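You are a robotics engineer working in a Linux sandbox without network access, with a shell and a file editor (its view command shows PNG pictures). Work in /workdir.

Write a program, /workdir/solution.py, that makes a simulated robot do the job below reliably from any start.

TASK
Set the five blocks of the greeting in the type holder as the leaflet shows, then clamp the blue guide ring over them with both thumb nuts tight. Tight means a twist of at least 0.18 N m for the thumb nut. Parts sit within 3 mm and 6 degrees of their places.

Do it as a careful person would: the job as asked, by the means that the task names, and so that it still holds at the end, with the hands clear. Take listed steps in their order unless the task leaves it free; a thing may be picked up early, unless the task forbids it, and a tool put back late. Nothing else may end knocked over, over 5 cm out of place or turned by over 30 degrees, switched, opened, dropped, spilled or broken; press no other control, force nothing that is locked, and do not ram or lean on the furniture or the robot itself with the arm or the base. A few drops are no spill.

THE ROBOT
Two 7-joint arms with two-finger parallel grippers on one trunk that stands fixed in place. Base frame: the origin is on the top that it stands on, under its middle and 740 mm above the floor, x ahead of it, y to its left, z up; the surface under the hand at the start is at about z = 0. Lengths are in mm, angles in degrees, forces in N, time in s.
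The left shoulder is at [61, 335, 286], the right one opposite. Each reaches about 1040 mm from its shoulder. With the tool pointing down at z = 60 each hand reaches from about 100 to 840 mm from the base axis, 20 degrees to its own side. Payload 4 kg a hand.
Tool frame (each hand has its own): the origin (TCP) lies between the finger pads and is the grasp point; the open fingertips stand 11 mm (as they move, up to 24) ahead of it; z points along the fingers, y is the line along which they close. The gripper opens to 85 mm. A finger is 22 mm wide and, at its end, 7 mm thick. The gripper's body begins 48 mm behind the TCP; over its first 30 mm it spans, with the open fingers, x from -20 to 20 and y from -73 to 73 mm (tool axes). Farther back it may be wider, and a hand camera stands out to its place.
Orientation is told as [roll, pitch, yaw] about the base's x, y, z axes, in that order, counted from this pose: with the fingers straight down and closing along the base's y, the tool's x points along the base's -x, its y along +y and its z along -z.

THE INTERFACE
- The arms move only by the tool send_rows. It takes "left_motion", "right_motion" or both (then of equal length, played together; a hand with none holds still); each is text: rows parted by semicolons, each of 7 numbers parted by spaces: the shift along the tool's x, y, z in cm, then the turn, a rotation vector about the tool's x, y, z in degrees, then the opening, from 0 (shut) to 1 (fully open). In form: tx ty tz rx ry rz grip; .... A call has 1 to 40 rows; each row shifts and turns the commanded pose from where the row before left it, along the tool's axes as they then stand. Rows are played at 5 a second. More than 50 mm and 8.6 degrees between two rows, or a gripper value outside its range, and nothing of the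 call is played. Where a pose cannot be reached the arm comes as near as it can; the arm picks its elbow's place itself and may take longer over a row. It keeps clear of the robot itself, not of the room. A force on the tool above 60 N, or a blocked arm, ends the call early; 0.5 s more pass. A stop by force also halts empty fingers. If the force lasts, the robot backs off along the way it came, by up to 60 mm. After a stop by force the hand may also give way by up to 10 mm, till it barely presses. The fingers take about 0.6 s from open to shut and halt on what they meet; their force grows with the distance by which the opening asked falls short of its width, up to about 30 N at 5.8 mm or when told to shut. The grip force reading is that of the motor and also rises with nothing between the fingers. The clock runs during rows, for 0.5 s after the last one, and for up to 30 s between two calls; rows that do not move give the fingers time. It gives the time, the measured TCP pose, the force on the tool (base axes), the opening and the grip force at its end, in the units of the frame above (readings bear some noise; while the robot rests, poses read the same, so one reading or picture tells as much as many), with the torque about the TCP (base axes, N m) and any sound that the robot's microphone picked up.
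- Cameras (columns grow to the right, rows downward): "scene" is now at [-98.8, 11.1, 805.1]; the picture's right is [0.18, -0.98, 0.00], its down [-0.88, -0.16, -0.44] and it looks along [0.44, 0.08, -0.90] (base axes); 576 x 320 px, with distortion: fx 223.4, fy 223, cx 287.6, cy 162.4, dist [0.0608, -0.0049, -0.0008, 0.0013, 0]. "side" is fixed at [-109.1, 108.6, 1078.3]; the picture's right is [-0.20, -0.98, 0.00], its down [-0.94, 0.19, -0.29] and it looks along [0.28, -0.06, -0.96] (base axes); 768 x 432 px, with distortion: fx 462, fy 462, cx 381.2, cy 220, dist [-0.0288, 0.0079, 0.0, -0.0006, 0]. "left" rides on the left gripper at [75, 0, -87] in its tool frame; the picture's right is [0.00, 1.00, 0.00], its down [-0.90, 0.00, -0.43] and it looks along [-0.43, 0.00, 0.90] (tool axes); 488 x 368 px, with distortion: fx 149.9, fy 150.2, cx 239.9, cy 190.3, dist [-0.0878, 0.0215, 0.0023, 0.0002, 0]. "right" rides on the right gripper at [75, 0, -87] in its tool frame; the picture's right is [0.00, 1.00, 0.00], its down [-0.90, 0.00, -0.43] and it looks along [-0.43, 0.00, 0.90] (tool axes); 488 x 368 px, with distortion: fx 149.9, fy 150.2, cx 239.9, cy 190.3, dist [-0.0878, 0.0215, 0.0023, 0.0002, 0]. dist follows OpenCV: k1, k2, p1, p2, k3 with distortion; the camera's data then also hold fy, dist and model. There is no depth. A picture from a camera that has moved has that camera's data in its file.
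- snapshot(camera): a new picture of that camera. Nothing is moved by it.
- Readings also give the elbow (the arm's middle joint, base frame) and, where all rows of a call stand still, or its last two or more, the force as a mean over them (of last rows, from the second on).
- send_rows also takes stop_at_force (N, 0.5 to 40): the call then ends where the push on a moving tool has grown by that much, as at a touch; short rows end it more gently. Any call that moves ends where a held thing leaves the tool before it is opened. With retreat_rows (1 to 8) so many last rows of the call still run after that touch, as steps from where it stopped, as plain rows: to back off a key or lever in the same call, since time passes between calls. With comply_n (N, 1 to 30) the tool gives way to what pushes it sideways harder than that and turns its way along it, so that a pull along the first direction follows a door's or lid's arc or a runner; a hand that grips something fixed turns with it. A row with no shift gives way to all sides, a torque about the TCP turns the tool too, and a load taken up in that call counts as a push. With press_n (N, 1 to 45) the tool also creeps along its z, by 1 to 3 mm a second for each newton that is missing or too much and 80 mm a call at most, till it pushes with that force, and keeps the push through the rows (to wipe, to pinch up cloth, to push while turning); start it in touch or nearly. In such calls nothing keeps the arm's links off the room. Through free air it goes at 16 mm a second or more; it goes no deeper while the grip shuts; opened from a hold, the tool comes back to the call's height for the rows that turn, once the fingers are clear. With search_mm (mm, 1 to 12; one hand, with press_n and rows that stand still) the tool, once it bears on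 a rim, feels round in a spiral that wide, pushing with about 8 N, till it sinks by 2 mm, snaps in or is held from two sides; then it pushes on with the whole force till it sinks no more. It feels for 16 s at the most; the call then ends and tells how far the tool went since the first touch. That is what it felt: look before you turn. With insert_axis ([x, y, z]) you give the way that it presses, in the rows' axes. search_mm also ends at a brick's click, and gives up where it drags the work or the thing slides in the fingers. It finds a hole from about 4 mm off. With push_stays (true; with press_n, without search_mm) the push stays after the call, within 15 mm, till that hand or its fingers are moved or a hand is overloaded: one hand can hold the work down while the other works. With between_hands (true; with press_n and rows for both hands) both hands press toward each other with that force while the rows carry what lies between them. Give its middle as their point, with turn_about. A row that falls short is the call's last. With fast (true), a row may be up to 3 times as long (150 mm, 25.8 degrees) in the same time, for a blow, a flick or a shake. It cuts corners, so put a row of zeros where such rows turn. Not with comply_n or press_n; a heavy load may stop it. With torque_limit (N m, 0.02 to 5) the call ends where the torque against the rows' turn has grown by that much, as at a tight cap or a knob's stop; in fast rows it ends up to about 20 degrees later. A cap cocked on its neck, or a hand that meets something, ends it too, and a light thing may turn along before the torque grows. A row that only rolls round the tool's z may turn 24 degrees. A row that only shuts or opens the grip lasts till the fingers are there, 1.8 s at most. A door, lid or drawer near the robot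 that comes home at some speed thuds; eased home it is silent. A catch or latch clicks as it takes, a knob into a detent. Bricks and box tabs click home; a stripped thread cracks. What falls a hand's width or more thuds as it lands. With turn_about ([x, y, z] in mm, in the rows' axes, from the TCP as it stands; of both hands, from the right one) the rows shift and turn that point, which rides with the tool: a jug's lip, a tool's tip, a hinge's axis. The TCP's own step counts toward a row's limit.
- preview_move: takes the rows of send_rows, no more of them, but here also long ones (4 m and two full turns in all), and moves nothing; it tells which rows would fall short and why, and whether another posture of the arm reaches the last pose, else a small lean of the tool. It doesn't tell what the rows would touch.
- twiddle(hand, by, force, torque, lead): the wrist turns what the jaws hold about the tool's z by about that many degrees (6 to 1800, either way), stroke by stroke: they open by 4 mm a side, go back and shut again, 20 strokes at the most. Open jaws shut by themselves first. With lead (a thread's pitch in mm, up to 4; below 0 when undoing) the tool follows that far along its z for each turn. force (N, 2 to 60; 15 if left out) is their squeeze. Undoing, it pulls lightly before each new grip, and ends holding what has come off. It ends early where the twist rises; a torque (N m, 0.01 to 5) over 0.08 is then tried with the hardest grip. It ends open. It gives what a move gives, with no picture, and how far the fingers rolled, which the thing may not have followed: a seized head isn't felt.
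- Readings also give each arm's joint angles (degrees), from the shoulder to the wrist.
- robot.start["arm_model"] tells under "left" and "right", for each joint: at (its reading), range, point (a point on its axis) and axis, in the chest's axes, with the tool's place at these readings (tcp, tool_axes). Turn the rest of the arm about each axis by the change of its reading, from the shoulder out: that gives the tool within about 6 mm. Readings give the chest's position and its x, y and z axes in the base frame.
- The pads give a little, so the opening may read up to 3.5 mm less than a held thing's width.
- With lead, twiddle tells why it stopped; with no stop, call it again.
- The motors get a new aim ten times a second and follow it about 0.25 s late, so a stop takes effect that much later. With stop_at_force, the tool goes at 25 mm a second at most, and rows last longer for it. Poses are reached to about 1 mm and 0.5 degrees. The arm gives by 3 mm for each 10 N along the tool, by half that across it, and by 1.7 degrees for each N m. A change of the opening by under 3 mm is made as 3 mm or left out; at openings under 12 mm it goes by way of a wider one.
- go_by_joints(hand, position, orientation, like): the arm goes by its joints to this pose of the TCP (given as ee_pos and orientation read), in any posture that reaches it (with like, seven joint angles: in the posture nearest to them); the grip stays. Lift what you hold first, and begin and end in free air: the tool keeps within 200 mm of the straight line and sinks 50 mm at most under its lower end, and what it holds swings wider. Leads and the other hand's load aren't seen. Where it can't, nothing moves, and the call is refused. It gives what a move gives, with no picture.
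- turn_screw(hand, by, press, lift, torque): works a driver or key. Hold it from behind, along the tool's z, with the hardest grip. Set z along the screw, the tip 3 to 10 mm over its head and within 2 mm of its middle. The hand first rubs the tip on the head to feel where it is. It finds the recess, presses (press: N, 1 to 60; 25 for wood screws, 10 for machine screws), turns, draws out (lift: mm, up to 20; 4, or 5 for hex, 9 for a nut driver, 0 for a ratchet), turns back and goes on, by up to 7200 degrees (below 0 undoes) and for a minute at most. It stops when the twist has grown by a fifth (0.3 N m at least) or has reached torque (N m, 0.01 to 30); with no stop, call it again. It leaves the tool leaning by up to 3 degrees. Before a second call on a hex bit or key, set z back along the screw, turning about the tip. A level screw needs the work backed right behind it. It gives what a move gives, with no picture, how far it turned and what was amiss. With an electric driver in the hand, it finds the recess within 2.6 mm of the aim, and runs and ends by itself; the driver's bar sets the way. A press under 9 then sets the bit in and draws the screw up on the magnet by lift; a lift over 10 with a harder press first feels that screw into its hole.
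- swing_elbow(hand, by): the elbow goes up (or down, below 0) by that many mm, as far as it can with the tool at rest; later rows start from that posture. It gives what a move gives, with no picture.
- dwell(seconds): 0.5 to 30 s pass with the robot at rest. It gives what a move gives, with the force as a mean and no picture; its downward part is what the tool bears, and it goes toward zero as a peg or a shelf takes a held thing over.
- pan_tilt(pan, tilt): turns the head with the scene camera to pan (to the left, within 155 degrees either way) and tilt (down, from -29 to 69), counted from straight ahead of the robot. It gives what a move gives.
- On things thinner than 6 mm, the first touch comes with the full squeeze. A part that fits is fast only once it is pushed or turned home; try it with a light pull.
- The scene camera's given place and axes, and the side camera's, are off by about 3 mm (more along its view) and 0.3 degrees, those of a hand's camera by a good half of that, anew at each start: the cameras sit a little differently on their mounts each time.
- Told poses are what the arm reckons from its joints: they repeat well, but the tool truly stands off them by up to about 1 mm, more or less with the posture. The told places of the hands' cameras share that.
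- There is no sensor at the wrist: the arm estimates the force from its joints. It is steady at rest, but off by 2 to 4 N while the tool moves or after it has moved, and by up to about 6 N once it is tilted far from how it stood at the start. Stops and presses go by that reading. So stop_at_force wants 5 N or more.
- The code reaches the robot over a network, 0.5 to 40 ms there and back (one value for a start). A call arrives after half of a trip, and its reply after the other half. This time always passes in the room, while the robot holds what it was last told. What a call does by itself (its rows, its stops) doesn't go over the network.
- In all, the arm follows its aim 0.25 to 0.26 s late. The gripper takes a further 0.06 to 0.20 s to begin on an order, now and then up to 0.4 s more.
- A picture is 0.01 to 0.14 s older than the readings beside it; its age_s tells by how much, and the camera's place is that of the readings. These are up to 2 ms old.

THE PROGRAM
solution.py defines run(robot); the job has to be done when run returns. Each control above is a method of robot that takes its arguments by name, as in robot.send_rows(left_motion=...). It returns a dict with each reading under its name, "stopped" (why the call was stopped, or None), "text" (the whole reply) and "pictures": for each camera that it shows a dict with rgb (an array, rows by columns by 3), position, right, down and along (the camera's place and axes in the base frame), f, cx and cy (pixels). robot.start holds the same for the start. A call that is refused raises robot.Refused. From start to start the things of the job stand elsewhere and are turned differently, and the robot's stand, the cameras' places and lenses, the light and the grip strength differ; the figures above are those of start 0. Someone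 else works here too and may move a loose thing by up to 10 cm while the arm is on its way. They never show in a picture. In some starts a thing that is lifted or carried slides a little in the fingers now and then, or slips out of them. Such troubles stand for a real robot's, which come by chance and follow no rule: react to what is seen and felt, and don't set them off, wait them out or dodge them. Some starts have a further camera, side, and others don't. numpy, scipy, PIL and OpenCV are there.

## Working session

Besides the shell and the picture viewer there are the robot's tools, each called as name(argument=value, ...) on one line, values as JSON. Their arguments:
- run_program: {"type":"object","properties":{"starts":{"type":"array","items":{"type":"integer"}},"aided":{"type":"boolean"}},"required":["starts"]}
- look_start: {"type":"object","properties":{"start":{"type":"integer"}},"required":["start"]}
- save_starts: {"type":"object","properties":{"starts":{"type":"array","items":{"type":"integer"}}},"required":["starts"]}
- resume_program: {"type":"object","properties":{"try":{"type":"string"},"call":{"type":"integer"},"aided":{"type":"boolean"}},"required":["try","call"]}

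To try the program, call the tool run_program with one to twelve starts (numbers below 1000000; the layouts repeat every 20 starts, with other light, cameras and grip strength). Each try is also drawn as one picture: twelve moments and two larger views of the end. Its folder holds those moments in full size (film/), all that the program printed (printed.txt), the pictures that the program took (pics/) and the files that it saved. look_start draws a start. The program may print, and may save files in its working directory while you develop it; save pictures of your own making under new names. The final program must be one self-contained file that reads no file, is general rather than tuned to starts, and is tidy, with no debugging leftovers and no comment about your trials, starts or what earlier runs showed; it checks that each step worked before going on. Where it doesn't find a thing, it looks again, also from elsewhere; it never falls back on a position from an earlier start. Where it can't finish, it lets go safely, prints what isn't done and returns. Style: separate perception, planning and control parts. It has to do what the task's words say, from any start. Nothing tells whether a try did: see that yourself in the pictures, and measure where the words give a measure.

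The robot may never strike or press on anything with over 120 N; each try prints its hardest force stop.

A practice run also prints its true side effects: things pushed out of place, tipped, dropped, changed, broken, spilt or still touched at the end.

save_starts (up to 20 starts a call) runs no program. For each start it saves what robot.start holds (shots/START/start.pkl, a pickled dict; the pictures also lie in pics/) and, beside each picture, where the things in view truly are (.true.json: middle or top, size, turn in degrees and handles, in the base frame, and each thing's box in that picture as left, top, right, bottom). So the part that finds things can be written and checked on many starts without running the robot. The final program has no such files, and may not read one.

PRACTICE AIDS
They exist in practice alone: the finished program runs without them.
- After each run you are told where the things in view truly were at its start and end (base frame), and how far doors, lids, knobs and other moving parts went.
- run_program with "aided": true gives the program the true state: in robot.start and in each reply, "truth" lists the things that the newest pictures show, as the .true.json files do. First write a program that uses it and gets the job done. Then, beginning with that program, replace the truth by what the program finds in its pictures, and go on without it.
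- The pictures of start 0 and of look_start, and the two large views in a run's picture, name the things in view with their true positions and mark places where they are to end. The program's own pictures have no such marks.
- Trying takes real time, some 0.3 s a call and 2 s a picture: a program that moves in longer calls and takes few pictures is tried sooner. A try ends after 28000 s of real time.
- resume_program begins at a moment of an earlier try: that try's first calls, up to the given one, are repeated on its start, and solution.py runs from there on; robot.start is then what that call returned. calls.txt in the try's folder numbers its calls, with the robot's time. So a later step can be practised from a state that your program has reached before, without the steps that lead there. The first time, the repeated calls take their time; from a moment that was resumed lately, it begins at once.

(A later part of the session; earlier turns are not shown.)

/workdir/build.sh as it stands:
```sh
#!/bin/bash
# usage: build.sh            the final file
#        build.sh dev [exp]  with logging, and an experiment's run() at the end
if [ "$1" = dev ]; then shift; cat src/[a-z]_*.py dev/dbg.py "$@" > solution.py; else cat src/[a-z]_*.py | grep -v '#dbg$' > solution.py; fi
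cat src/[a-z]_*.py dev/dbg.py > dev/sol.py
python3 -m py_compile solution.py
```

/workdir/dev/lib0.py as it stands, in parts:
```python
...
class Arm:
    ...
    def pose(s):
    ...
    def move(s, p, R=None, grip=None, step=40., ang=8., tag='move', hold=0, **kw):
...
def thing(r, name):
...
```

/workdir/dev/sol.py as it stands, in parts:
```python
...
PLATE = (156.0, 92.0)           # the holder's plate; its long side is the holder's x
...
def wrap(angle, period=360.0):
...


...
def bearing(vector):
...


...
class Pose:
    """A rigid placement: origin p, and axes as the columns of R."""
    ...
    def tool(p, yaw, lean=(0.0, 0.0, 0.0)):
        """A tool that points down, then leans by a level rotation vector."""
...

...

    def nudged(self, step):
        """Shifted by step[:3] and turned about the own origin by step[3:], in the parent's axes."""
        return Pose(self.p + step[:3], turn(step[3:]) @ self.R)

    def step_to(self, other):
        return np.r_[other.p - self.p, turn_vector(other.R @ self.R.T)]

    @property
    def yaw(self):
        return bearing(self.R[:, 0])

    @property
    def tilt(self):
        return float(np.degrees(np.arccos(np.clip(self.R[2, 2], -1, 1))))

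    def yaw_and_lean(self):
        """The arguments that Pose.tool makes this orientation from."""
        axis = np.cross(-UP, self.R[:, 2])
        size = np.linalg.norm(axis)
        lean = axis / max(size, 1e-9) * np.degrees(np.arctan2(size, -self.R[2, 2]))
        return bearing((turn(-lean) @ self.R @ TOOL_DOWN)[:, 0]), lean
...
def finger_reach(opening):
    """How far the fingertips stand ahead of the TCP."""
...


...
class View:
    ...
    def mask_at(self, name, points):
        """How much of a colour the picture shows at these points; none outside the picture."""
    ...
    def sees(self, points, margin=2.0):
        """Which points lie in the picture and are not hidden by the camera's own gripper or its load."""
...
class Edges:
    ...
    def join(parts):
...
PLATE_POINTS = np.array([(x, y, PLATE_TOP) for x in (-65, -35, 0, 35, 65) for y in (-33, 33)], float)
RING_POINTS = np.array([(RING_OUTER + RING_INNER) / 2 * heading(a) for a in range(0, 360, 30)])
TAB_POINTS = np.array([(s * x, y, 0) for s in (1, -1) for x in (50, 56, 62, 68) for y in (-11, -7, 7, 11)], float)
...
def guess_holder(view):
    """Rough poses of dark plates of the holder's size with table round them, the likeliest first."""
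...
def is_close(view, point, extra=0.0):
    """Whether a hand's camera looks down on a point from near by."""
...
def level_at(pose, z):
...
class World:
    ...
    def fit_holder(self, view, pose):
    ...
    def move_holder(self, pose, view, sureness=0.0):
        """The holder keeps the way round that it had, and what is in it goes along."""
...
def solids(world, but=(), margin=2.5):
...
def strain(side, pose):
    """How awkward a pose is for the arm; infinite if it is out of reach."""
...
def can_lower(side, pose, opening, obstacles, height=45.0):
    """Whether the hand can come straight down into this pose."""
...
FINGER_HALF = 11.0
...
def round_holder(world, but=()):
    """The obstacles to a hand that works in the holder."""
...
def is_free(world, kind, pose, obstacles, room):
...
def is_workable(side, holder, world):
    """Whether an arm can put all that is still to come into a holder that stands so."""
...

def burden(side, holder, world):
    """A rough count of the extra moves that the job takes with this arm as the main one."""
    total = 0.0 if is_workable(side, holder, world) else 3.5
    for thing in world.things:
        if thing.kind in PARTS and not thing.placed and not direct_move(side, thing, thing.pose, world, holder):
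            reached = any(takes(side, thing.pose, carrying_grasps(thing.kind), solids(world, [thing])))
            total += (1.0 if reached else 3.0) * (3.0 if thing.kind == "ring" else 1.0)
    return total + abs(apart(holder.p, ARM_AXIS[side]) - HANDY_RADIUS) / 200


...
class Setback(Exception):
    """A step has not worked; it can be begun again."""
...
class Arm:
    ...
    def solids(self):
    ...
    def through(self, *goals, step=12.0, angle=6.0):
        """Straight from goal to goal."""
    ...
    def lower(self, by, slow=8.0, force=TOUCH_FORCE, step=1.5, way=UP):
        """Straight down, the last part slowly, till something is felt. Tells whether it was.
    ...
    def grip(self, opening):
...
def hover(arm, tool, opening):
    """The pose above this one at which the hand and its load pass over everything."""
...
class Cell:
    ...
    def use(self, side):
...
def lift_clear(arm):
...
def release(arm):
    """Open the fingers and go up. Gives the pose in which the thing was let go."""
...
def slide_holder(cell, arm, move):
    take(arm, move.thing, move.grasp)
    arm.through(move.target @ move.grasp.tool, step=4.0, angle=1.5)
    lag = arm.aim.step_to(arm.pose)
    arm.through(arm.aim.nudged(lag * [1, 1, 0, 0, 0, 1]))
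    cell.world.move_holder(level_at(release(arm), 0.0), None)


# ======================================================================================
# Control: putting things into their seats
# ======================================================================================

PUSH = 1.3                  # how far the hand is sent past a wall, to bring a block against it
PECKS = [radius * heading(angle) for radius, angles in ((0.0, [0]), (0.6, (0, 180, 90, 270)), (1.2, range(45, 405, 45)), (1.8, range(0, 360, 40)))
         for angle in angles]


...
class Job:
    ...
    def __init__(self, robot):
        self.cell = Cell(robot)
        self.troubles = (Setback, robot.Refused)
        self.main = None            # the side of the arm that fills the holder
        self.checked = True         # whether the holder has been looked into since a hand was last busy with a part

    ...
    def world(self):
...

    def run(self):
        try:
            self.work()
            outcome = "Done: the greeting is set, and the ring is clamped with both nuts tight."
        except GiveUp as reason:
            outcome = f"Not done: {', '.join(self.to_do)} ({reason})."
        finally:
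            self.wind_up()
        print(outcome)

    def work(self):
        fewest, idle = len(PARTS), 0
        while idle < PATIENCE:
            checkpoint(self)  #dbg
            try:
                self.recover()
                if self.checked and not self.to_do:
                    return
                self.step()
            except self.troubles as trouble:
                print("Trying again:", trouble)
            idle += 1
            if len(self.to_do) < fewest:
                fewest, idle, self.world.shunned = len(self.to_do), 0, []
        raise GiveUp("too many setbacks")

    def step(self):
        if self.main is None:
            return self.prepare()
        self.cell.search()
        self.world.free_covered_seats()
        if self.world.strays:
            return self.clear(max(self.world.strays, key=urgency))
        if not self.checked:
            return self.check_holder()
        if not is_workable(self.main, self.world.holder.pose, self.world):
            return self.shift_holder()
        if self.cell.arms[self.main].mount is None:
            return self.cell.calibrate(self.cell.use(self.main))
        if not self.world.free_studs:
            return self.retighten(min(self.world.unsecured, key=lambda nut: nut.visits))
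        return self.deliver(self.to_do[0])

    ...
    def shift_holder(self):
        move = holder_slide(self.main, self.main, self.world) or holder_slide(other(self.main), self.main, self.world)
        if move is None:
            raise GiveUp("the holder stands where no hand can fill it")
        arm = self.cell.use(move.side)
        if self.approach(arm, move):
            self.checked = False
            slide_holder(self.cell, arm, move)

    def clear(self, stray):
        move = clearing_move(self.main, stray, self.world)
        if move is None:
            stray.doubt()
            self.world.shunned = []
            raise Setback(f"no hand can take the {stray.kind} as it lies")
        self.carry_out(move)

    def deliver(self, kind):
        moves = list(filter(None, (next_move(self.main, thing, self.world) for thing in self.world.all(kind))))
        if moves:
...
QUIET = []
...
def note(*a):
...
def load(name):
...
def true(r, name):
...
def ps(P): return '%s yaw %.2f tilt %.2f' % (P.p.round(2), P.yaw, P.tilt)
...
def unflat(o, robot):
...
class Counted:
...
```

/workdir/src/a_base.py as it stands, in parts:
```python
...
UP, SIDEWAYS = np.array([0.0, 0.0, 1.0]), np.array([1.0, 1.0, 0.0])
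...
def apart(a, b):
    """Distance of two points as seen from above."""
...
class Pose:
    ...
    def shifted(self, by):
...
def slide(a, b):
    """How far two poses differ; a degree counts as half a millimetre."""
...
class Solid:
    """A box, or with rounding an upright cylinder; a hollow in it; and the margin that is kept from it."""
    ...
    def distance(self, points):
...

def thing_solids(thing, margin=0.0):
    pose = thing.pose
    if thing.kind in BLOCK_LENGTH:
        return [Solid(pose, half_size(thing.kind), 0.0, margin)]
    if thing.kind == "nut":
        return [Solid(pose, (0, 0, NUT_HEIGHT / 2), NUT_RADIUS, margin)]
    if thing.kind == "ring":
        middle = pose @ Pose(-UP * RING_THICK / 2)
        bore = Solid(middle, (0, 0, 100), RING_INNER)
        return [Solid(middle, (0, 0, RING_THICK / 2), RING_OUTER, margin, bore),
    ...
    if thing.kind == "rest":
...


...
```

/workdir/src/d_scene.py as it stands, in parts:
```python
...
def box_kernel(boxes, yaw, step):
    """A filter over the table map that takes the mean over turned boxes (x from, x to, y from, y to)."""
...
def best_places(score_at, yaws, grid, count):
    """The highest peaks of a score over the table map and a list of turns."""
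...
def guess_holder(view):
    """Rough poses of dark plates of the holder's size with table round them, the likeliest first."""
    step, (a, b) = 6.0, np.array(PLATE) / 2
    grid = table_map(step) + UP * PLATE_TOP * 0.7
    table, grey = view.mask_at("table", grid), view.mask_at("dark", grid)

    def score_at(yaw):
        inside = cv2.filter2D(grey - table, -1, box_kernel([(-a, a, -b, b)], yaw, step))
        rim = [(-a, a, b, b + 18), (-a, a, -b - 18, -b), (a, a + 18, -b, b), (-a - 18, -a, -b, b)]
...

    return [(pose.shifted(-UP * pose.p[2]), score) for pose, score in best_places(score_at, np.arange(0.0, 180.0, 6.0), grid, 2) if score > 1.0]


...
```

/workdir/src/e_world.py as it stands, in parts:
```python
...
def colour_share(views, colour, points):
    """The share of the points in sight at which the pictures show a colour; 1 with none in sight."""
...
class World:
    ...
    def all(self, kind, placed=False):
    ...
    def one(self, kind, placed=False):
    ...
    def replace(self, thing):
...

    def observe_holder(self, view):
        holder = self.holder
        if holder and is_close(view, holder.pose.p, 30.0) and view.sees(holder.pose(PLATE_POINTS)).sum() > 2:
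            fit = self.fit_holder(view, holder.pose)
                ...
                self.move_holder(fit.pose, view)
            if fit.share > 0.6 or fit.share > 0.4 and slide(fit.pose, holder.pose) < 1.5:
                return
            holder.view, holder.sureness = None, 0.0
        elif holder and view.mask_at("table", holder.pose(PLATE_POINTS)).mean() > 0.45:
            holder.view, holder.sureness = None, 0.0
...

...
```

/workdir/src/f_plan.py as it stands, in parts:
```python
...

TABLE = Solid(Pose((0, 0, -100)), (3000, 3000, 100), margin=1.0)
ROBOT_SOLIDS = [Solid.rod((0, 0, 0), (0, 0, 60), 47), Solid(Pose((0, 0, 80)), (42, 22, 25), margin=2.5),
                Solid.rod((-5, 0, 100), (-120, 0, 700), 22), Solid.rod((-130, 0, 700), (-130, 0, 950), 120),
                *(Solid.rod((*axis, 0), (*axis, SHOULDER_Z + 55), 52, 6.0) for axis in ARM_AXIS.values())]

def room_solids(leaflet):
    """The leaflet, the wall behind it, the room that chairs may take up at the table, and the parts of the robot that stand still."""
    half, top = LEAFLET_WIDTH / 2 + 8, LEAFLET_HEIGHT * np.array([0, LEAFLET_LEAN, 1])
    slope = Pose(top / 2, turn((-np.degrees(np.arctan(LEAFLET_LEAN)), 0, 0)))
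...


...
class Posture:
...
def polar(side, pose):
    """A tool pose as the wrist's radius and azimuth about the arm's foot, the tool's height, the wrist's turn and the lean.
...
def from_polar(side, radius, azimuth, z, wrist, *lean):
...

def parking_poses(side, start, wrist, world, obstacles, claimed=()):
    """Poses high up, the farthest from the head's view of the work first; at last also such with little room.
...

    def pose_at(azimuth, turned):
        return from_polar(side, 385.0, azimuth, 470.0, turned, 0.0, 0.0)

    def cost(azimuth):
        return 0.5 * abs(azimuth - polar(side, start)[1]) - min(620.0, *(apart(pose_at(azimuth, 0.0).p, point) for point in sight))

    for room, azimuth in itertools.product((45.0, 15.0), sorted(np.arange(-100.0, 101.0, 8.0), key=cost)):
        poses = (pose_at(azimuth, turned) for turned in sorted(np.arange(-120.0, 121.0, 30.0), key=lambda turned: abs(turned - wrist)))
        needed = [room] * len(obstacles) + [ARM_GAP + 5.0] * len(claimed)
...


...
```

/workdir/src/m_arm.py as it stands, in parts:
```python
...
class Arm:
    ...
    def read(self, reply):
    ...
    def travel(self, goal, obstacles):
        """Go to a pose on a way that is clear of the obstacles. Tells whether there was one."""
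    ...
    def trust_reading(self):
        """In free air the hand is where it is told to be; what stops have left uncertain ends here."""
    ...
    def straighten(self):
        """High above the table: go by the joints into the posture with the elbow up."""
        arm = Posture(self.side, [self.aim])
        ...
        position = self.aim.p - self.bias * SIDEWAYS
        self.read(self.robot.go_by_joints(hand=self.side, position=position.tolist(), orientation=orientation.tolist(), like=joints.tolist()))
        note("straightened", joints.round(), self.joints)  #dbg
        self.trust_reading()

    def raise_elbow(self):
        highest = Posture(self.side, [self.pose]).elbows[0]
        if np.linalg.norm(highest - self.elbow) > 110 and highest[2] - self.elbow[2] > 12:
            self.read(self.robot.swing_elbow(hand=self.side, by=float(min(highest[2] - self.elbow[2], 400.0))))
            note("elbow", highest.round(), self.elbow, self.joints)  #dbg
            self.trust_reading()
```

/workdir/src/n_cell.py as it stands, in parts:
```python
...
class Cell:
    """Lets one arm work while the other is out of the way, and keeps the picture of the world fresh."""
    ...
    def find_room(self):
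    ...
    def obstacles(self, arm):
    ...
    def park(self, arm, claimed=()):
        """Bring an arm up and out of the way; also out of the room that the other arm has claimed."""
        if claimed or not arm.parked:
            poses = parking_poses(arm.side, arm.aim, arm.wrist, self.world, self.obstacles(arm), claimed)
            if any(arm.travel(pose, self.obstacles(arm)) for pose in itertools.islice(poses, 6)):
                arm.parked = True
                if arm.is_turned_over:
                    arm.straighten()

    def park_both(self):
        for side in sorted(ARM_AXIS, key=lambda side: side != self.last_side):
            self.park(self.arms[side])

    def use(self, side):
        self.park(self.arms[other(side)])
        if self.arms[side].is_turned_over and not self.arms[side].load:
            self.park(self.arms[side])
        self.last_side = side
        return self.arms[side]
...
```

View /workdir/dev/v.png

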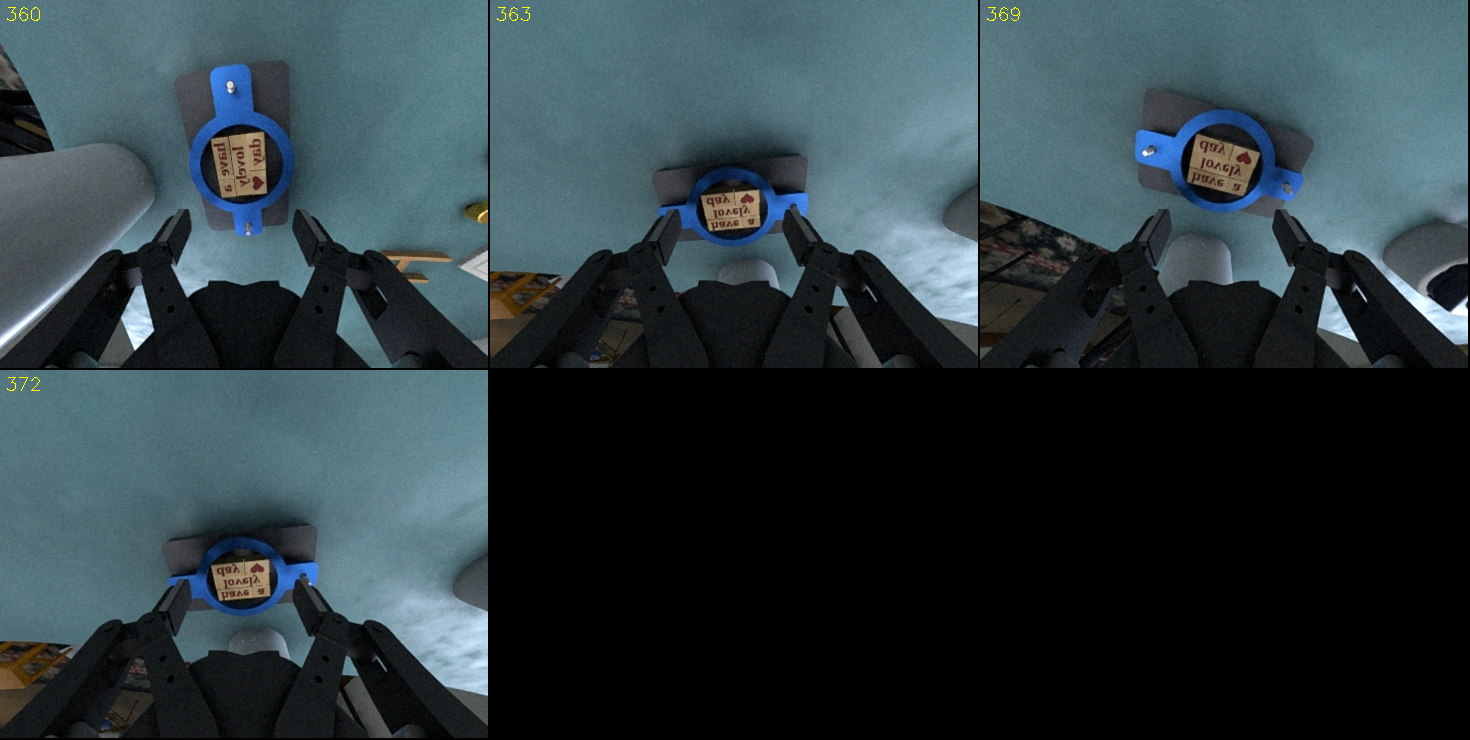

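```bash
cd /workdir; python3 - <<'E'
import re
def sub(path, a, b):
    s=open(path).read(); assert s.count(a)==1,(path,a,s.count(a)); open(path,'w').write(s.replace(a,b))

# robot solids belong to what is known of the robot
s=open('src/f_plan.py').read()
block=s[s.index('TABLE = Solid('):s.index('\n\ndef room_solids')]
sub('src/f_plan.py','\n'+block,'')
sub('src/a_base.py','\n\ndef thing_solids','\n\n'+block+'\n\ndef thing_solids')

sub('src/d_scene.py','''    """Rough poses of dark plates of the holder's size with table round them, the likeliest first."""''',
 '''    """Rough poses of dark plates of the holder's size, bare or with parts on them, that have table round them; the likeliest first."""''')
sub('src/d_scene.py','''    table, grey = view.mask_at("table", grid), view.mask_at("dark", grid)
''','''    table, grey = view.mask_at("table", grid), view.mask_at("dark", grid)
    plate = np.maximum(grey, view.mask_at("print", grid))
''')
sub('src/d_scene.py','cv2.filter2D(grey - table, -1, box_kernel([(-a, a, -b, b)], yaw, step))','cv2.filter2D(plate - table, -1, box_kernel([(-a, a, -b, b)], yaw, step))')
sub('src/d_scene.py','''    return [(pose.shifted(-UP * pose.p[2]), score) for pose, score in best_places(score_at, np.arange(0.0, 180.0, 6.0), grid, 2) if score > 1.0]
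''','''    return [(pose.shifted(-UP * pose.p[2]), score) for pose, score in best_places(score_at, np.arange(0.0, 180.0, 6.0), grid, 3)
            if score > 1.0 and all(solid.distance(pose.p) > b / 2 for solid in ROBOT_SOLIDS)][:2]
''')
sub('src/e_world.py','''            if fit.share > 0.6 or fit.share > 0.4 and slide(fit.pose, holder.pose) < 1.5:
                return
            holder.view, holder.sureness = None, 0.0
''','''            if fit.share > 0.6 or fit.share > 0.4 and slide(fit.pose, holder.pose) < 1.5 or self.shows_seated_ring(view):
                return
            holder.view, holder.sureness = None, 0.0 if holder.visits else np.inf
''')
sub('src/e_world.py','''    def observe_holder(self, view):
        holder = self.holder
''','''    def shows_seated_ring(self, view):
        ring = self.one("ring", placed=True)
        return ring is not None and colour_share([view], "print", ring.pose(np.vstack([RING_POINTS, TAB_POINTS]))) > 0.9

    def observe_holder(self, view):
        """A guess takes the holder elsewhere only when its place has been seen to be bare, or has been looked at in vain."""
        holder = self.holder
''')

sub('src/f_plan.py','''def parking_poses(side''','''def high_pose(side, azimuth, wrist):
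    return from_polar(side, 385.0, azimuth, 470.0, wrist, 0.0, 0.0)


def parking_poses(side''')
sub('src/f_plan.py','''    def pose_at(azimuth, turned):
        return from_polar(side, 385.0, azimuth, 470.0, turned, 0.0, 0.0)

''','')
sub('src/f_plan.py','apart(pose_at(azimuth, 0.0).p','apart(high_pose(side, azimuth, 0.0).p')
sub('src/f_plan.py','(pose_at(azimuth, turned) for','(high_pose(side, azimuth, turned) for')

sub('src/n_cell.py','''        if claimed or not arm.parked:
            poses = parking_poses(arm.side, arm.aim, arm.wrist, self.world, self.obstacles(arm), claimed)
            if any(arm.travel(pose, self.obstacles(arm)) for pose in itertools.islice(poses, 6)):
                arm.parked = True
                if arm.is_turned_over:
                    arm.straighten()
''','''        if claimed or not arm.parked:
            if arm.is_turned_over:
                self.turn_back(arm)
            poses = parking_poses(arm.side, arm.aim, arm.wrist, self.world, self.obstacles(arm), claimed)
            if any(arm.travel(pose, self.obstacles(arm)) for pose in itertools.islice(poses, 6)):
                arm.parked = True
                if arm.is_turned_over:
                    arm.straighten()

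    def turn_back(self, arm):
        """With its shoulder turned over an arm does not get far. It rises near by, and takes its usual posture there."""
        azimuth = polar(arm.side, arm.aim)[1]
        for aside in (0.0, 20.0, -20.0, 40.0, -40.0):
            if arm.travel(high_pose(arm.side, azimuth + aside, np.clip(arm.wrist, -120.0, 120.0)), self.obstacles(arm)) and arm.straighten():
                return
''')
sub('src/m_arm.py','''        """High above the table: go by the joints into the posture with the elbow up."""''','''        """High above the table: go by the joints into the posture with the elbow up. Tells whether that has worked."""''')
sub('src/m_arm.py','''        self.read(self.robot.go_by_joints(hand=self.side, position=position.tolist(), orientation=orientation.tolist(), like=joints.tolist()))
        note("straightened", joints.round(), self.joints)  #dbg
        self.trust_reading()
''','''        try:
            self.read(self.robot.go_by_joints(hand=self.side, position=position.tolist(), orientation=orientation.tolist(), like=joints.tolist()))
        except self.robot.Refused:
            note("straightening refused", joints.round(), self.joints)  #dbg
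            return False
        note("straightened", joints.round(), self.joints, self.reply["t"])  #dbg
        self.trust_reading()
        return not self.is_turned_over
''')
E
cat > dev/e_park.py <<'E'

def run(robot):
    robot = Counted(robot)
    cell = Cell(robot)
    cell.find_room()
    note('leaflet', ps(cell.world.leaflet))
    for a in cell.arms.values(): note(a.side, a.pose.p.round(), a.joints, a.is_turned_over)
    cell.park_both()
    for a in cell.arms.values(): note(a.side, a.pose.p.round(), a.joints, a.is_turned_over, a.parked)
E
./build.sh dev dev/e_park.py; sed -n 1,20p src/f_plan.py
```

```text
# ======================================================================================
# Planning: where a hand can be
# ======================================================================================

UPPER_ARM, FOREARM = 420.8, 314.3
WRIST_LIMIT = 152.0         # of the wrist's turn; beyond it the arm has to swing its elbow out
LEAST_SLANT = 9.0           # of the upper arm; where it stands upright, the shoulder may turn over
HANDY_RADIUS = 460.0        # from an arm's foot, where it has the most freedom
TURNING_RADIUS = 490.0      # from there on the hand can lean far to both sides
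SAFE_HEIGHT = 54.0          # everything on the table is lower than this
ARM_GAP = 45.0              # between a parked hand and the arm that works


def room_solids(leaflet):
    """The leaflet, the wall behind it, the room that chairs may take up at the table, and the parts of the robot that stand still."""
    half, top = LEAFLET_WIDTH / 2 + 8, LEAFLET_HEIGHT * np.array([0, LEAFLET_LEAN, 1])
    slope = Pose(top / 2, turn((-np.degrees(np.arctan(LEAFLET_LEAN)), 0, 0)))
    return ROBOT_SOLIDS + [
        Solid(leaflet @ slope @ Pose((0, 35, 0)), (half, 35, np.linalg.norm(top) / 2), margin=7.0),
        Solid(leaflet @ Pose((0, (top[1] + LEAFLET_DEPTH) / 2, top[2] / 2)), (half, (LEAFLET_DEPTH - top[1]) / 2, top[2] / 2), margin=10.0),
```

run_program(starts=[38,1033,1053,1038,1098])

```text
start 38: the program ran to its end; ended at 23 s after 8 calls; force stops 0; side effects: none; picture: runs/037_start38/film.png
truly, at the start (base frame, mm): type holder middle [220.0, -173.0, 22.0], turned 180.0 degrees; have type block middle [354.0, 173.0, 12.0], turned 43.0 degrees; shortest type block middle [404.0, 277.0, 12.0], turned 133.0 degrees; day type block middle [122.0, -35.0, 12.0], turned -80.0 degrees; heart type block middle [383.0, 86.0, 12.0], turned -155.0 degrees; lovely type block middle [233.0, 31.0, 12.0], turned -133.0 degrees; guide ring middle [396.0, -306.0, 15.0], turned -92.0 degrees; thumb nut middle [310.0, -70.0, 8.0], turned 96.0 degrees; thumb nut middle [309.0, -259.0, 8.0], turned 78.0 degrees; leaflet middle [603.0, -31.0, 133.0], turned -94.0 degrees; ring rest middle [396.0, -306.0, 6.0], turned -92.0 degrees
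truly, at the end (base frame, mm): type holder middle [220.0, -173.0, 22.0], turned 180.0 degrees; have type block middle [354.0, 173.0, 12.0], turned 43.0 degrees; shortest type block middle [404.0, 277.0, 12.0], turned 133.0 degrees; day type block middle [122.0, -35.0, 12.0], turned -80.0 degrees; heart type block middle [383.0, 86.0, 12.0], turned -155.0 degrees; lovely type block middle [233.0, 31.0, 12.0], turned -133.0 degrees; guide ring middle [396.0, -306.0, 15.0], turned -92.0 degrees; thumb nut middle [310.0, -70.0, 8.0], turned 96.0 degrees; thumb nut middle [309.0, -259.0, 8.0], turned 78.0 degrees
   [0] leaflet [512. -24.   0.] yaw -94.00 tilt 0.00
   [0] left [460.  35. 260.] [ -23.8   29.1   20.4   78.5  -10.    74.  -135.4] False
   [0] right [ 425. -337.  268.] [-128.3  -46.5  -76.6  101.   -45.    92.  -124.5] True
   [5] elbow [ 141. -332.  699.] [ 144.9 -294.   697. ] [-168.1  -12.1 -156.9   63.3   -4.8  105.5 -112.1]
   [6] straightened [  -1.   11.    0.   63.    0.  105. -120.] [  -2.9   11.4   -1.8   63.6    0.2  105.1 -120.3] 20.1
   [8] left [296. 633. 469.] [  40.5   10.8  -16.    64.8    3.   104.8 -123.2] False True
   [8] right [ 297. -633.  470.] [ -35.5   11.1   22.6   64.6   -4.4  105.1 -115.3] False True

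start 1033: the program ran to its end; ended at 17 s after 7 calls; force stops 0; side effects: none; picture: runs/037_start1033/film.png
truly, at the start (base frame, mm): type holder middle [267.0, 23.0, 22.0], turned 158.0 degrees; have type block middle [318.0, 319.0, 12.0], turned 68.0 degrees; shortest type block middle [305.0, 206.0, 12.0], turned -74.0 degrees; day type block middle [423.0, 206.0, 12.0], turned 12.0 degrees; heart type block middle [491.0, 146.0, 12.0], turned 120.0 degrees; lovely type block middle [407.0, 50.0, 12.0], turned -8.0 degrees; guide ring middle [109.0, -103.0, 15.0], turned -163.0 degrees; thumb nut middle [330.0, 117.0, 8.0], turned 72.0 degrees; thumb nut middle [160.0, 151.0, 8.0], turned -56.0 degrees; leaflet middle [459.0, -127.0, 133.0], turned -136.0 degrees; ring rest middle [109.0, -103.0, 6.0], turned -163.0 degrees
truly, at the end (base frame, mm): type holder middle [267.0, 23.0, 22.0], turned 158.0 degrees; have type block middle [318.0, 319.0, 12.0], turned 68.0 degrees; shortest type block middle [305.0, 206.0, 12.0], turned -74.0 degrees; day type block middle [423.0, 206.0, 12.0], turned 12.0 degrees; heart type block middle [491.0, 146.0, 12.0], turned 120.0 degrees; lovely type block middle [407.0, 50.0, 12.0], turned -8.0 degrees; guide ring middle [109.0, -103.0, 15.0], turned -163.0 degrees; thumb nut middle [330.0, 117.0, 8.0], turned 72.0 degrees; thumb nut middle [160.0, 151.0, 8.0], turned -56.0 degrees; leaflet middle [459.0, -127.0, 133.0], turned -136.0 degrees
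   [0] leaflet [400. -56.   0.] yaw -137.00 tilt 0.00
   [0] left [377. 265. 332.] [-114.4  -20.4  -81.7  101.5  -20.5   82.  -143.8] True
   [0] right [376. -30. 279.] [ 39.2  18.9  -5.7  88.9   1.9  72.1 135. ] False
   [3] straightened [ 12.  11.  -0.  66.   0. 105. 120.] [ -14.1   10.7   -3.4   64.5    0.5  104.6 -120.9] 10.2
   [7] left [152. 703. 470.] [  47.7   12.   -39.5   65.2    7.8  105.5 -128.4] False True
   [7] right [ 400. -149.  471.] [ 29.4  11.    1.8  64.   -0.3 104.9 120.4] False True

start 1053: the program ran to its end; ended at 21 s after 8 calls; force stops 0; side effects: none; picture: runs/037_start1053/film.png
truly, at the start (base frame, mm): type holder middle [267.0, 23.0, 22.0], turned 158.0 degrees; have type block middle [318.0, 319.0, 12.0], turned 68.0 degrees; shortest type block middle [305.0, 206.0, 12.0], turned -74.0 degrees; day type block middle [423.0, 206.0, 12.0], turned 12.0 degrees; heart type block middle [491.0, 146.0, 12.0], turned 120.0 degrees; lovely type block middle [407.0, 50.0, 12.0], turned -8.0 degrees; guide ring middle [109.0, -103.0, 15.0], turned -163.0 degrees; thumb nut middle [330.0, 117.0, 8.0], turned 72.0 degrees; thumb nut middle [160.0, 151.0, 8.0], turned -56.0 degrees; leaflet middle [459.0, -127.0, 133.0], turned -136.0 degrees; ring rest middle [109.0, -103.0, 6.0], turned -163.0 degrees
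truly, at the end (base frame, mm): type holder middle [267.0, 23.0, 22.0], turned 158.0 degrees; have type block middle [318.0, 319.0, 12.0], turned 68.0 degrees; shortest type block middle [305.0, 206.0, 12.0], turned -74.0 degrees; day type block middle [423.0, 206.0, 12.0], turned 12.0 degrees; heart type block middle [491.0, 146.0, 12.0], turned 120.0 degrees; lovely type block middle [407.0, 50.0, 12.0], turned -8.0 degrees; guide ring middle [109.0, -103.0, 15.0], turned -163.0 degrees; thumb nut middle [330.0, 117.0, 8.0], turned 72.0 degrees; thumb nut middle [160.0, 151.0, 8.0], turned -56.0 degrees; leaflet middle [459.0, -127.0, 133.0], turned -136.0 degrees
   [0] leaflet [397.22 -61.12   0.  ] yaw -136.50 tilt 0.00
   [0] left [452. 300. 294.] [127.9 -51.4  72.5  92.9  49.6 101.7 128.7] True
   [0] right [367. -82. 333.] [ 26.8  12.5 -15.2  88.    3.3  80.  137.7] False
   [3] elbow [140. 324. 699.] [142.8 275.  695. ] [156.6 -13.  148.1  63.1   7.1 105.8 109.8]
   [4] straightened [   4.   11.   -0.   63.   -0.  105. -120.] [ -3.3  11.2   1.1  63.9  -0.1 104.9 119.9] 14.7
   [8] left [152. 703. 470.] [ 49.4  11.9 -37.1  65.    7.5 105.4 112.2] False True
   [8] right [ 400. -150.  470.] [ 21.7  11.3  -8.3  63.9   1.8 104.9 118.8] False True

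start 1038: the program ran to its end; ended at 21 s after 8 calls; force stops 0; side effects: none; picture: runs/037_start1038/film.png
truly, at the start (base frame, mm): type holder middle [220.0, -173.0, 22.0], turned 180.0 degrees; have type block middle [354.0, 173.0, 12.0], turned 43.0 degrees; shortest type block middle [404.0, 277.0, 12.0], turned 133.0 degrees; day type block middle [122.0, -35.0, 12.0], turned -80.0 degrees; heart type block middle [383.0, 86.0, 12.0], turned -155.0 degrees; lovely type block middle [233.0, 31.0, 12.0], turned -133.0 degrees; guide ring middle [396.0, -306.0, 15.0], turned -92.0 degrees; thumb nut middle [310.0, -70.0, 8.0], turned 96.0 degrees; thumb nut middle [309.0, -259.0, 8.0], turned 78.0 degrees; leaflet middle [603.0, -31.0, 133.0], turned -94.0 degrees; ring rest middle [396.0, -306.0, 6.0], turned -92.0 degrees
truly, at the end (base frame, mm): type holder middle [220.0, -173.0, 22.0], turned 180.0 degrees; have type block middle [354.0, 173.0, 12.0], turned 43.0 degrees; shortest type block middle [404.0, 277.0, 12.0], turned 133.0 degrees; day type block middle [122.0, -35.0, 12.0], turned -80.0 degrees; heart type block middle [383.0, 86.0, 12.0], turned -155.0 degrees; lovely type block middle [233.0, 31.0, 12.0], turned -133.0 degrees; guide ring middle [396.0, -306.0, 15.0], turned -92.0 degrees; thumb nut middle [310.0, -70.0, 8.0], turned 96.0 degrees; thumb nut middle [309.0, -259.0, 8.0], turned 78.0 degrees
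   [0] leaflet [512. -24.   0.] yaw -94.50 tilt 0.00
   [0] left [375.  22. 257.] [ -25.8   22.9   26.5   89.8  -10.6   69.7 -125.9] False
   [0] right [ 408. -359.  344.] [112.1 -36.9  75.1  95.8  35.5  94.1 142.4] True
   [5] elbow [ 140. -337.  699.] [ 141.1 -390.   695.1] [134.5 -14.4 126.7  65.6  11.8 105.2 111.2]
   [6] straightened [ -5.  11.   0.  66.  -0. 105. 120.] [ -3.7  11.1   1.7  63.9  -0.1 105.1 120.4] 18.0
   [8] left [296. 633. 470.] [  41.2   10.9  -15.1   64.5    3.1  105.1 -123. ] False True
   [8] right [ 297. -633.  470.] [-36.1  11.2  22.   64.6  -4.4 105.1 124.7] False True

start 1098: the program ran to its end; ended at 21 s after 8 calls; force stops 0; side effects: none; picture: runs/037_start1098/film.png
truly, at the start (base frame, mm): type holder middle [221.0, -173.0, 22.0], turned 180.0 degrees; have type block middle [354.0, 173.0, 12.0], turned 44.0 degrees; shortest type block middle [404.0, 277.0, 12.0], turned 133.0 degrees; day type block middle [122.0, -35.0, 12.0], turned -80.0 degrees; heart type block middle [382.0, 86.0, 12.0], turned -155.0 degrees; lovely type block middle [233.0, 32.0, 12.0], turned -133.0 degrees; guide ring middle [396.0, -306.0, 15.0], turned -92.0 degrees; thumb nut middle [310.0, -70.0, 8.0], turned 96.0 degrees; thumb nut middle [309.0, -258.0, 8.0], turned 78.0 degrees; leaflet middle [603.0, -31.0, 133.0], turned -93.0 degrees; ring rest middle [396.0, -306.0, 6.0], turned -92.0 degrees
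truly, at the end (base frame, mm): type holder middle [221.0, -173.0, 22.0], turned 180.0 degrees; have type block middle [354.0, 173.0, 12.0], turned 44.0 degrees; shortest type block middle [404.0, 277.0, 12.0], turned 133.0 degrees; day type block middle [122.0, -35.0, 12.0], turned -80.0 degrees; heart type block middle [382.0, 86.0, 12.0], turned -155.0 degrees; lovely type block middle [233.0, 32.0, 12.0], turned -133.0 degrees; guide ring middle [396.0, -306.0, 15.0], turned -92.0 degrees; thumb nut middle [310.0, -70.0, 8.0], turned 96.0 degrees; thumb nut middle [309.0, -258.0, 8.0], turned 78.0 degrees
   [0] leaflet [510.   -24.21   0.  ] yaw -93.50 tilt 0.00
   [0] left [600.  96. 241.] [  -7.6   46.1   37.7   57.1  -26.4   84.  -141.4] False
   [0] right [ 374. -267.  328.] [120.4 -32.   73.9 102.3  30.7  87.9 129.5] True
   [5] elbow [ 139. -314.  699.] [ 154.9 -364.1  695. ] [151.6 -14.4 127.4  65.4  11.8 105.3 111.3]
   [6] straightened [ 11.  11.   0.  65.  -0. 105. 120.] [ 12.8  11.2   2.   63.8  -0.3 105.  120.4] 17.6
   [8] left [296. 634. 469.] [  60.2   11.5   10.4   63.9   -1.8  104.6 -118.6] False True
   [8] right [ 297. -634.  470.] [-31.6  11.4  28.4  64.7  -5.9 105.3 126.1] False True
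```

```bash
cd /workdir; cat > dev/t41.py <<'E'
import sys,glob; sys.path.insert(0,'dev')
from sol import *
class R: Refused=Exception
QUIET.append(1)
for d in sorted(glob.glob('runs/034_start*')):
    if d.endswith('38'): continue
    cps=sorted((int(f.split('/cp')[1][:-4]) for f in glob.glob(d+'/cp*.pkl')))
    ok=None
    for c in cps:
        job=unflat(pickle.load(open(f'{d}/cp{c:03d}.pkl','rb')),R)
        if job.cell.world and job.cell.world.one('ring',placed=True): ok=c; break
    w=job.cell.world; true=w.holder.pose
    out=[]
    for n in sorted(int(f.split('/v')[1][:-4]) for f in glob.glob(d+'/v*.pkl')):
        if n<=ok: continue
        v=load(f'{d}/v{n:03d}.pkl')
        seen=v.sees(true(PLATE_POINTS)).sum()
        if seen<5: continue
        close=is_close(v,true.p,30.0)
        g=guess_holder(v); s=''
        for pose,score in g[:1]:
            s='%d/%d@%.2f'%(apart(pose.p,true.p),abs(wrap(pose.yaw-true.yaw,180)),score)
            if is_close(v,pose.p,30.0):
                f=w.fit_holder(v,pose); s+=('S%.1f'%apart(f.pose.p,true.p)) if f.is_sure else 'u'
        out.append('%d%s%s:%s'%(n,'c' if close else 'f','R' if w.shows_seated_ring(v) else '-',s))
    print(d[-2:],' '.join(out[:16]))
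E
time python3 dev/t41.py
```

```text
30 257cR:3/2@1.69S0.6 261cR:3/3@1.48u 264cR:3/3@1.68S0.3 267cR:3/3@1.66S0.3 270cR:3/3@1.48u 274fR: 283cR:3/2@1.60u 286cR:3/2@1.59S0.5 344cR:14/3@1.33u 352cR:3/3@1.67S0.7 355cR:3/3@1.20u 359cR:3/3@1.51u 367cR:3/2@1.63S0.5 372cR:5/3@1.54u
31 237cR:1/3@1.70S0.2 240cR:1/3@1.53S0.4 251cR:13/8@1.32u 259cR:1/2@1.25u 262cR:1/3@1.69u 265cR:1/3@1.72S0.1 269cR:1/3@1.69S0.6 277cR:1/2@1.70S0.4 282cR:1/3@1.57u 328fR:264/9@1.00 335cR:1/3@1.70S1.2 343cR:1/3@1.57S1.1 353cR:5/2@1.28S0.4 357cR:1/3@1.73S1.0 366cR:1/3@1.47u 369cR:1/3@1.61S0.9
32 307cR:2/1@1.69S0.4 311cR:2/1@1.55S1.2 315cR:6/7@1.49u 322cR:4/1@1.57u 330cR:4/1@1.60u 339fR:4/1@1.25 371fR:4/1@1.24 389cR:431/22@1.04 392cR:4/1@1.56u 415cR:2/1@1.55S0.5
33 254cR:2/1@1.74S0.1 257cR:3/1@1.55u 277cR:2/1@1.47S1.1 284c-:2/1@1.50S1.4 287cR:3/1@1.72S0.2 290cR:3/1@1.56u 302cR:2/1@1.79S0.5 306cR:2/1@1.58S0.7 359cR:2/1@1.51u 364cR:2/1@1.21u
34 286cR:1/0@1.77S0.4 289cR:1/0@1.60S0.2 293cR:4/0@1.64u 300fR:1/0@1.21 308cR:1/0@1.75S0.4 311cR:7/6@1.30u 314cR:1/0@1.71S0.3 326cR:1/0@1.71S0.4 331cR:5/0@1.54S0.6 379fR:6/0@1.46 399cR:4/0@1.57 407cR:1/0@1.49u 410cR:1/0@1.56S0.9 413cR:5/0@1.18u
35 237cR:2/1@1.71S0.1 241cR:2/1@1.57S0.6 245cR:6/1@1.53S0.0 254cR:6/1@1.60S0.2 259cR:3/1@1.59S0.4 319cR:6/1@1.44u 327cR:6/1@1.53u 331cR:3/1@1.65u
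36 273cR:2/2@1.72S0.3 276cR:2/2@1.54S1.4 280cR:2/2@1.70u 288cR:2/2@1.60S0.3 293cR:2/2@1.53u 352cR:2/2@1.54u 355cR:2/2@1.58S0.4 358cR:4/2@1.40u 412cR:2/2@1.69S1.0 415cR:2/2@1.50u
37 224cR:2/3@1.69S0.3 227cR:3/3@1.53S0.7 239cR:3/3@1.75S0.2 244cR:3/3@1.55S0.7 291fR:49/81@1.29 299cR:2/3@1.51u 302cR:2/3@1.62S0.9 307cR:3/3@1.31u
39 360cR:1/1@1.76S0.4 363cR:1/1@1.56u 366cR:1/1@1.72S0.1 369cR:1/1@1.71S0.3 372cR:1/1@1.52u 375cR:1/1@1.72S0.2 378cR:1/1@1.72S0.4 381cR:1/1@1.51u 384cR:1/1@1.71S0.3 387cR:1/1@1.72S0.2 390cR:1/1@1.54u 394fR:7/1@1.03 407fR: 413fR:7/1@1.07 425fR: 452fR:48/67@1.01
40 265cR:1/0@1.74S0.4 269cR:1/0@1.46u 273fR:421/47@1.07 282cR:1/0@1.48S1.2 287cR:1/0@1.24u 345cR:1/0@1.58u 354cR:1/0@1.61S0.7 357cR:1/0@1.61S0.7
41 420cR:2/1@1.70S0.1 423cR:3/1@1.45S0.3 427cR:2/1@1.58S1.4 435cR:3/1@1.75S0.3 438cR:3/1@1.54S0.8 483fR:21/25@1.27u 491cR:2/1@1.52u 494cR:2/1@1.62S0.3 497cR:2/1@1.29u
real	0m37.702s
user	0m36.102s
sys	0m0.573s
```

```bash
cd /workdir; python3 - <<'E'
def sub(path, a, b):
    s=open(path).read(); assert s.count(a)==1,(path,a,s.count(a)); open(path,'w').write(s.replace(a,b))
sub('src/g_grasp.py','''def burden(''','''def holder_push(side, way, world):
    """The tool poses between which shut fingers push the filled holder some of this way, at the middle of one of its sides; or None."""
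    holder, gap = level_at(world.holder.pose, 0.0), 7.0
    ahead, half = max(((sign * holder.R[:, axis], PLATE[axis] / 2) for axis in (0, 1) for sign in (1, -1)), key=lambda o: o[0] @ way)
    push = ahead * min(ahead @ way, 40.0)
    if not is_free(world, "holder", holder.shifted(push), round_holder(world), 3.0):
        return None
    for yaw in (0, 180):
        begin = Pose.tool(holder.p - ahead * (half + FINGER_HALF + gap) + UP * (finger_reach(0.0) + 5.0), bearing(ahead) + yaw)
        end = begin.shifted(ahead * gap + push)
        if max(strain(side, begin), strain(side, end)) < np.inf and can_lower(side, begin, 0.0, solids(world)) \\
                and can_lower(side, end, 0.0, round_holder(world)):
            return begin, end, holder.shifted(push)
    return None


def burden(''')
sub('src/g_grasp.py','''"""The tool poses between which shut fingers push the filled holder some of this way, at the middle of one of its sides; or None."""''',
'''"""A push of the filled holder some of this way, with shut fingers at the middle of one of its sides:
    the tool's first and last pose, and the holder's last. Or None."""''')
sub('src/o_skills.py','''    cell.world.move_holder(level_at(release(arm), 0.0), None)
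''','''    cell.world.move_holder(level_at(release(arm), 0.0), None)


def push_holder(cell, arm, begin, end, target):
    arm.grip(0.0)
    if not cell.travel(arm, [hover(arm, begin, 0.0)]) or arm.lower(arm.aim.p[2] - begin.p[2], 15.0):
        raise Setback("no way to the holder's side")
    cell.world.move_holder(target, None)
    arm.through(end, end.nudged(0.3 * end.step_to(begin)), step=4.0)
    lift_clear(arm)
''')
sub('src/z_job.py','''        self.checked = True         # whether''','''        self.home = None            # where the holder stood, if it had to be slid
        self.checked = True         # whether''')
sub('src/z_job.py','''    def run(self):
''','''    @property
    def is_done(self):
        return self.checked and not self.to_do and (self.home is None or apart(self.home, self.world.holder.pose.p) < 30.0)

    def run(self):
''')
sub('src/z_job.py','if self.checked and not self.to_do:\n                    return','if self.is_done:\n                    return')
sub('src/z_job.py','''        if not is_workable(self.main''','''        if not self.to_do:
            return self.push_back()
        if not is_workable(self.main''')
sub('src/z_job.py','''            self.checked = False
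            slide_holder(self.cell, arm, move)
''','''            self.checked = False
            self.home = move.thing.pose.p if self.home is None else self.home
            slide_holder(self.cell, arm, move)

    def push_back(self):
        """A holder that had to be slid ends near where it stood. After a setback it is left where it is."""
        home, self.home = self.home, None
        push = holder_push(self.main, home - self.world.holder.pose.p, self.world)
        if push is None:
            raise Setback("the holder cannot be pushed back to where it stood")
        push_holder(self.cell, self.cell.use(self.main), *push)
        self.home, self.checked = home, False
''')
E
cat > dev/e_push.py <<'E'
def go_on(job):
    job.home = np.array([243.5, 443.4, 0.0])
    job.run()
E
tail -12 runs/034_start36/printed.txt | cut -c1-200; ls runs/034_start36/cp4*; cat > dev/t42.py <<'E'
import sys,glob; sys.path.insert(0,'dev')
from sol import *
class R: Refused=Exception
job=unflat(pickle.load(open('runs/034_start36/cp434.pkl','rb')),R)
w=job.cell.world
p=holder_push(job.main, np.array([243.5,443.4,0])-w.holder.pose.p, w)
print(ps(w.holder.pose), p and [ps(x) for x in p])
E
./build.sh dev; python3 dev/t42.py
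```

```text
== checkpoint 415 ['nut'] real 1971
   [421] STOP the twist at the wrist rose to the torque asked for
   [421] twiddle [229.12 508.23  60.  ] 38.4 1065.7 ['fingers rolled: 2.0', 'strokes: 2'] [ 28.  24. -24. 143.  33.  18.  36.]
   [423] twiddle [228.52 508.43  60.4 ] 38.9 1075.7 ['fingers rolled: 75.0', 'strokes: 2'] [ 50.  23.   3. 142.  -5.  15. -32.]
   [425] STOP the twist at the wrist rose to the torque asked for
   [425] twiddle [228.62 509.63  60.7 ] 38.9 1089.8 ['fingers rolled: 0.0', 'strokes: 2'] [ 36.  23. -15. 142.  22.  17.  13.]
   [427] STOP the twist at the wrist rose to the torque asked for
   [427] twiddle [228.82 509.23  60.6 ] 38.4 1102.2 ['fingers rolled: 2.0', 'strokes: 2'] [ 35.  23. -15. 142.  21.  16.  13.]
   [433] pressed -0.9
== checkpoint 434 [] real 2072
== checkpoint 434 [] real 2072
Done: the greeting is set, and the ring is clamped with both nuts tight.
runs/034_start36/cp408.pkl
runs/034_start36/cp415.pkl
runs/034_start36/cp434.pkl
[282.58 481.93   0.6 ] yaw 153.64 tilt 0.02 ['[310.99 539.27  29.1 ] yaw 63.64 tilt 180.00', '[290.13 497.16  29.1 ] yaw 63.64 tilt 180.00', '[264.82 446.08   0.  ] yaw 153.64 tilt 0.00']
```

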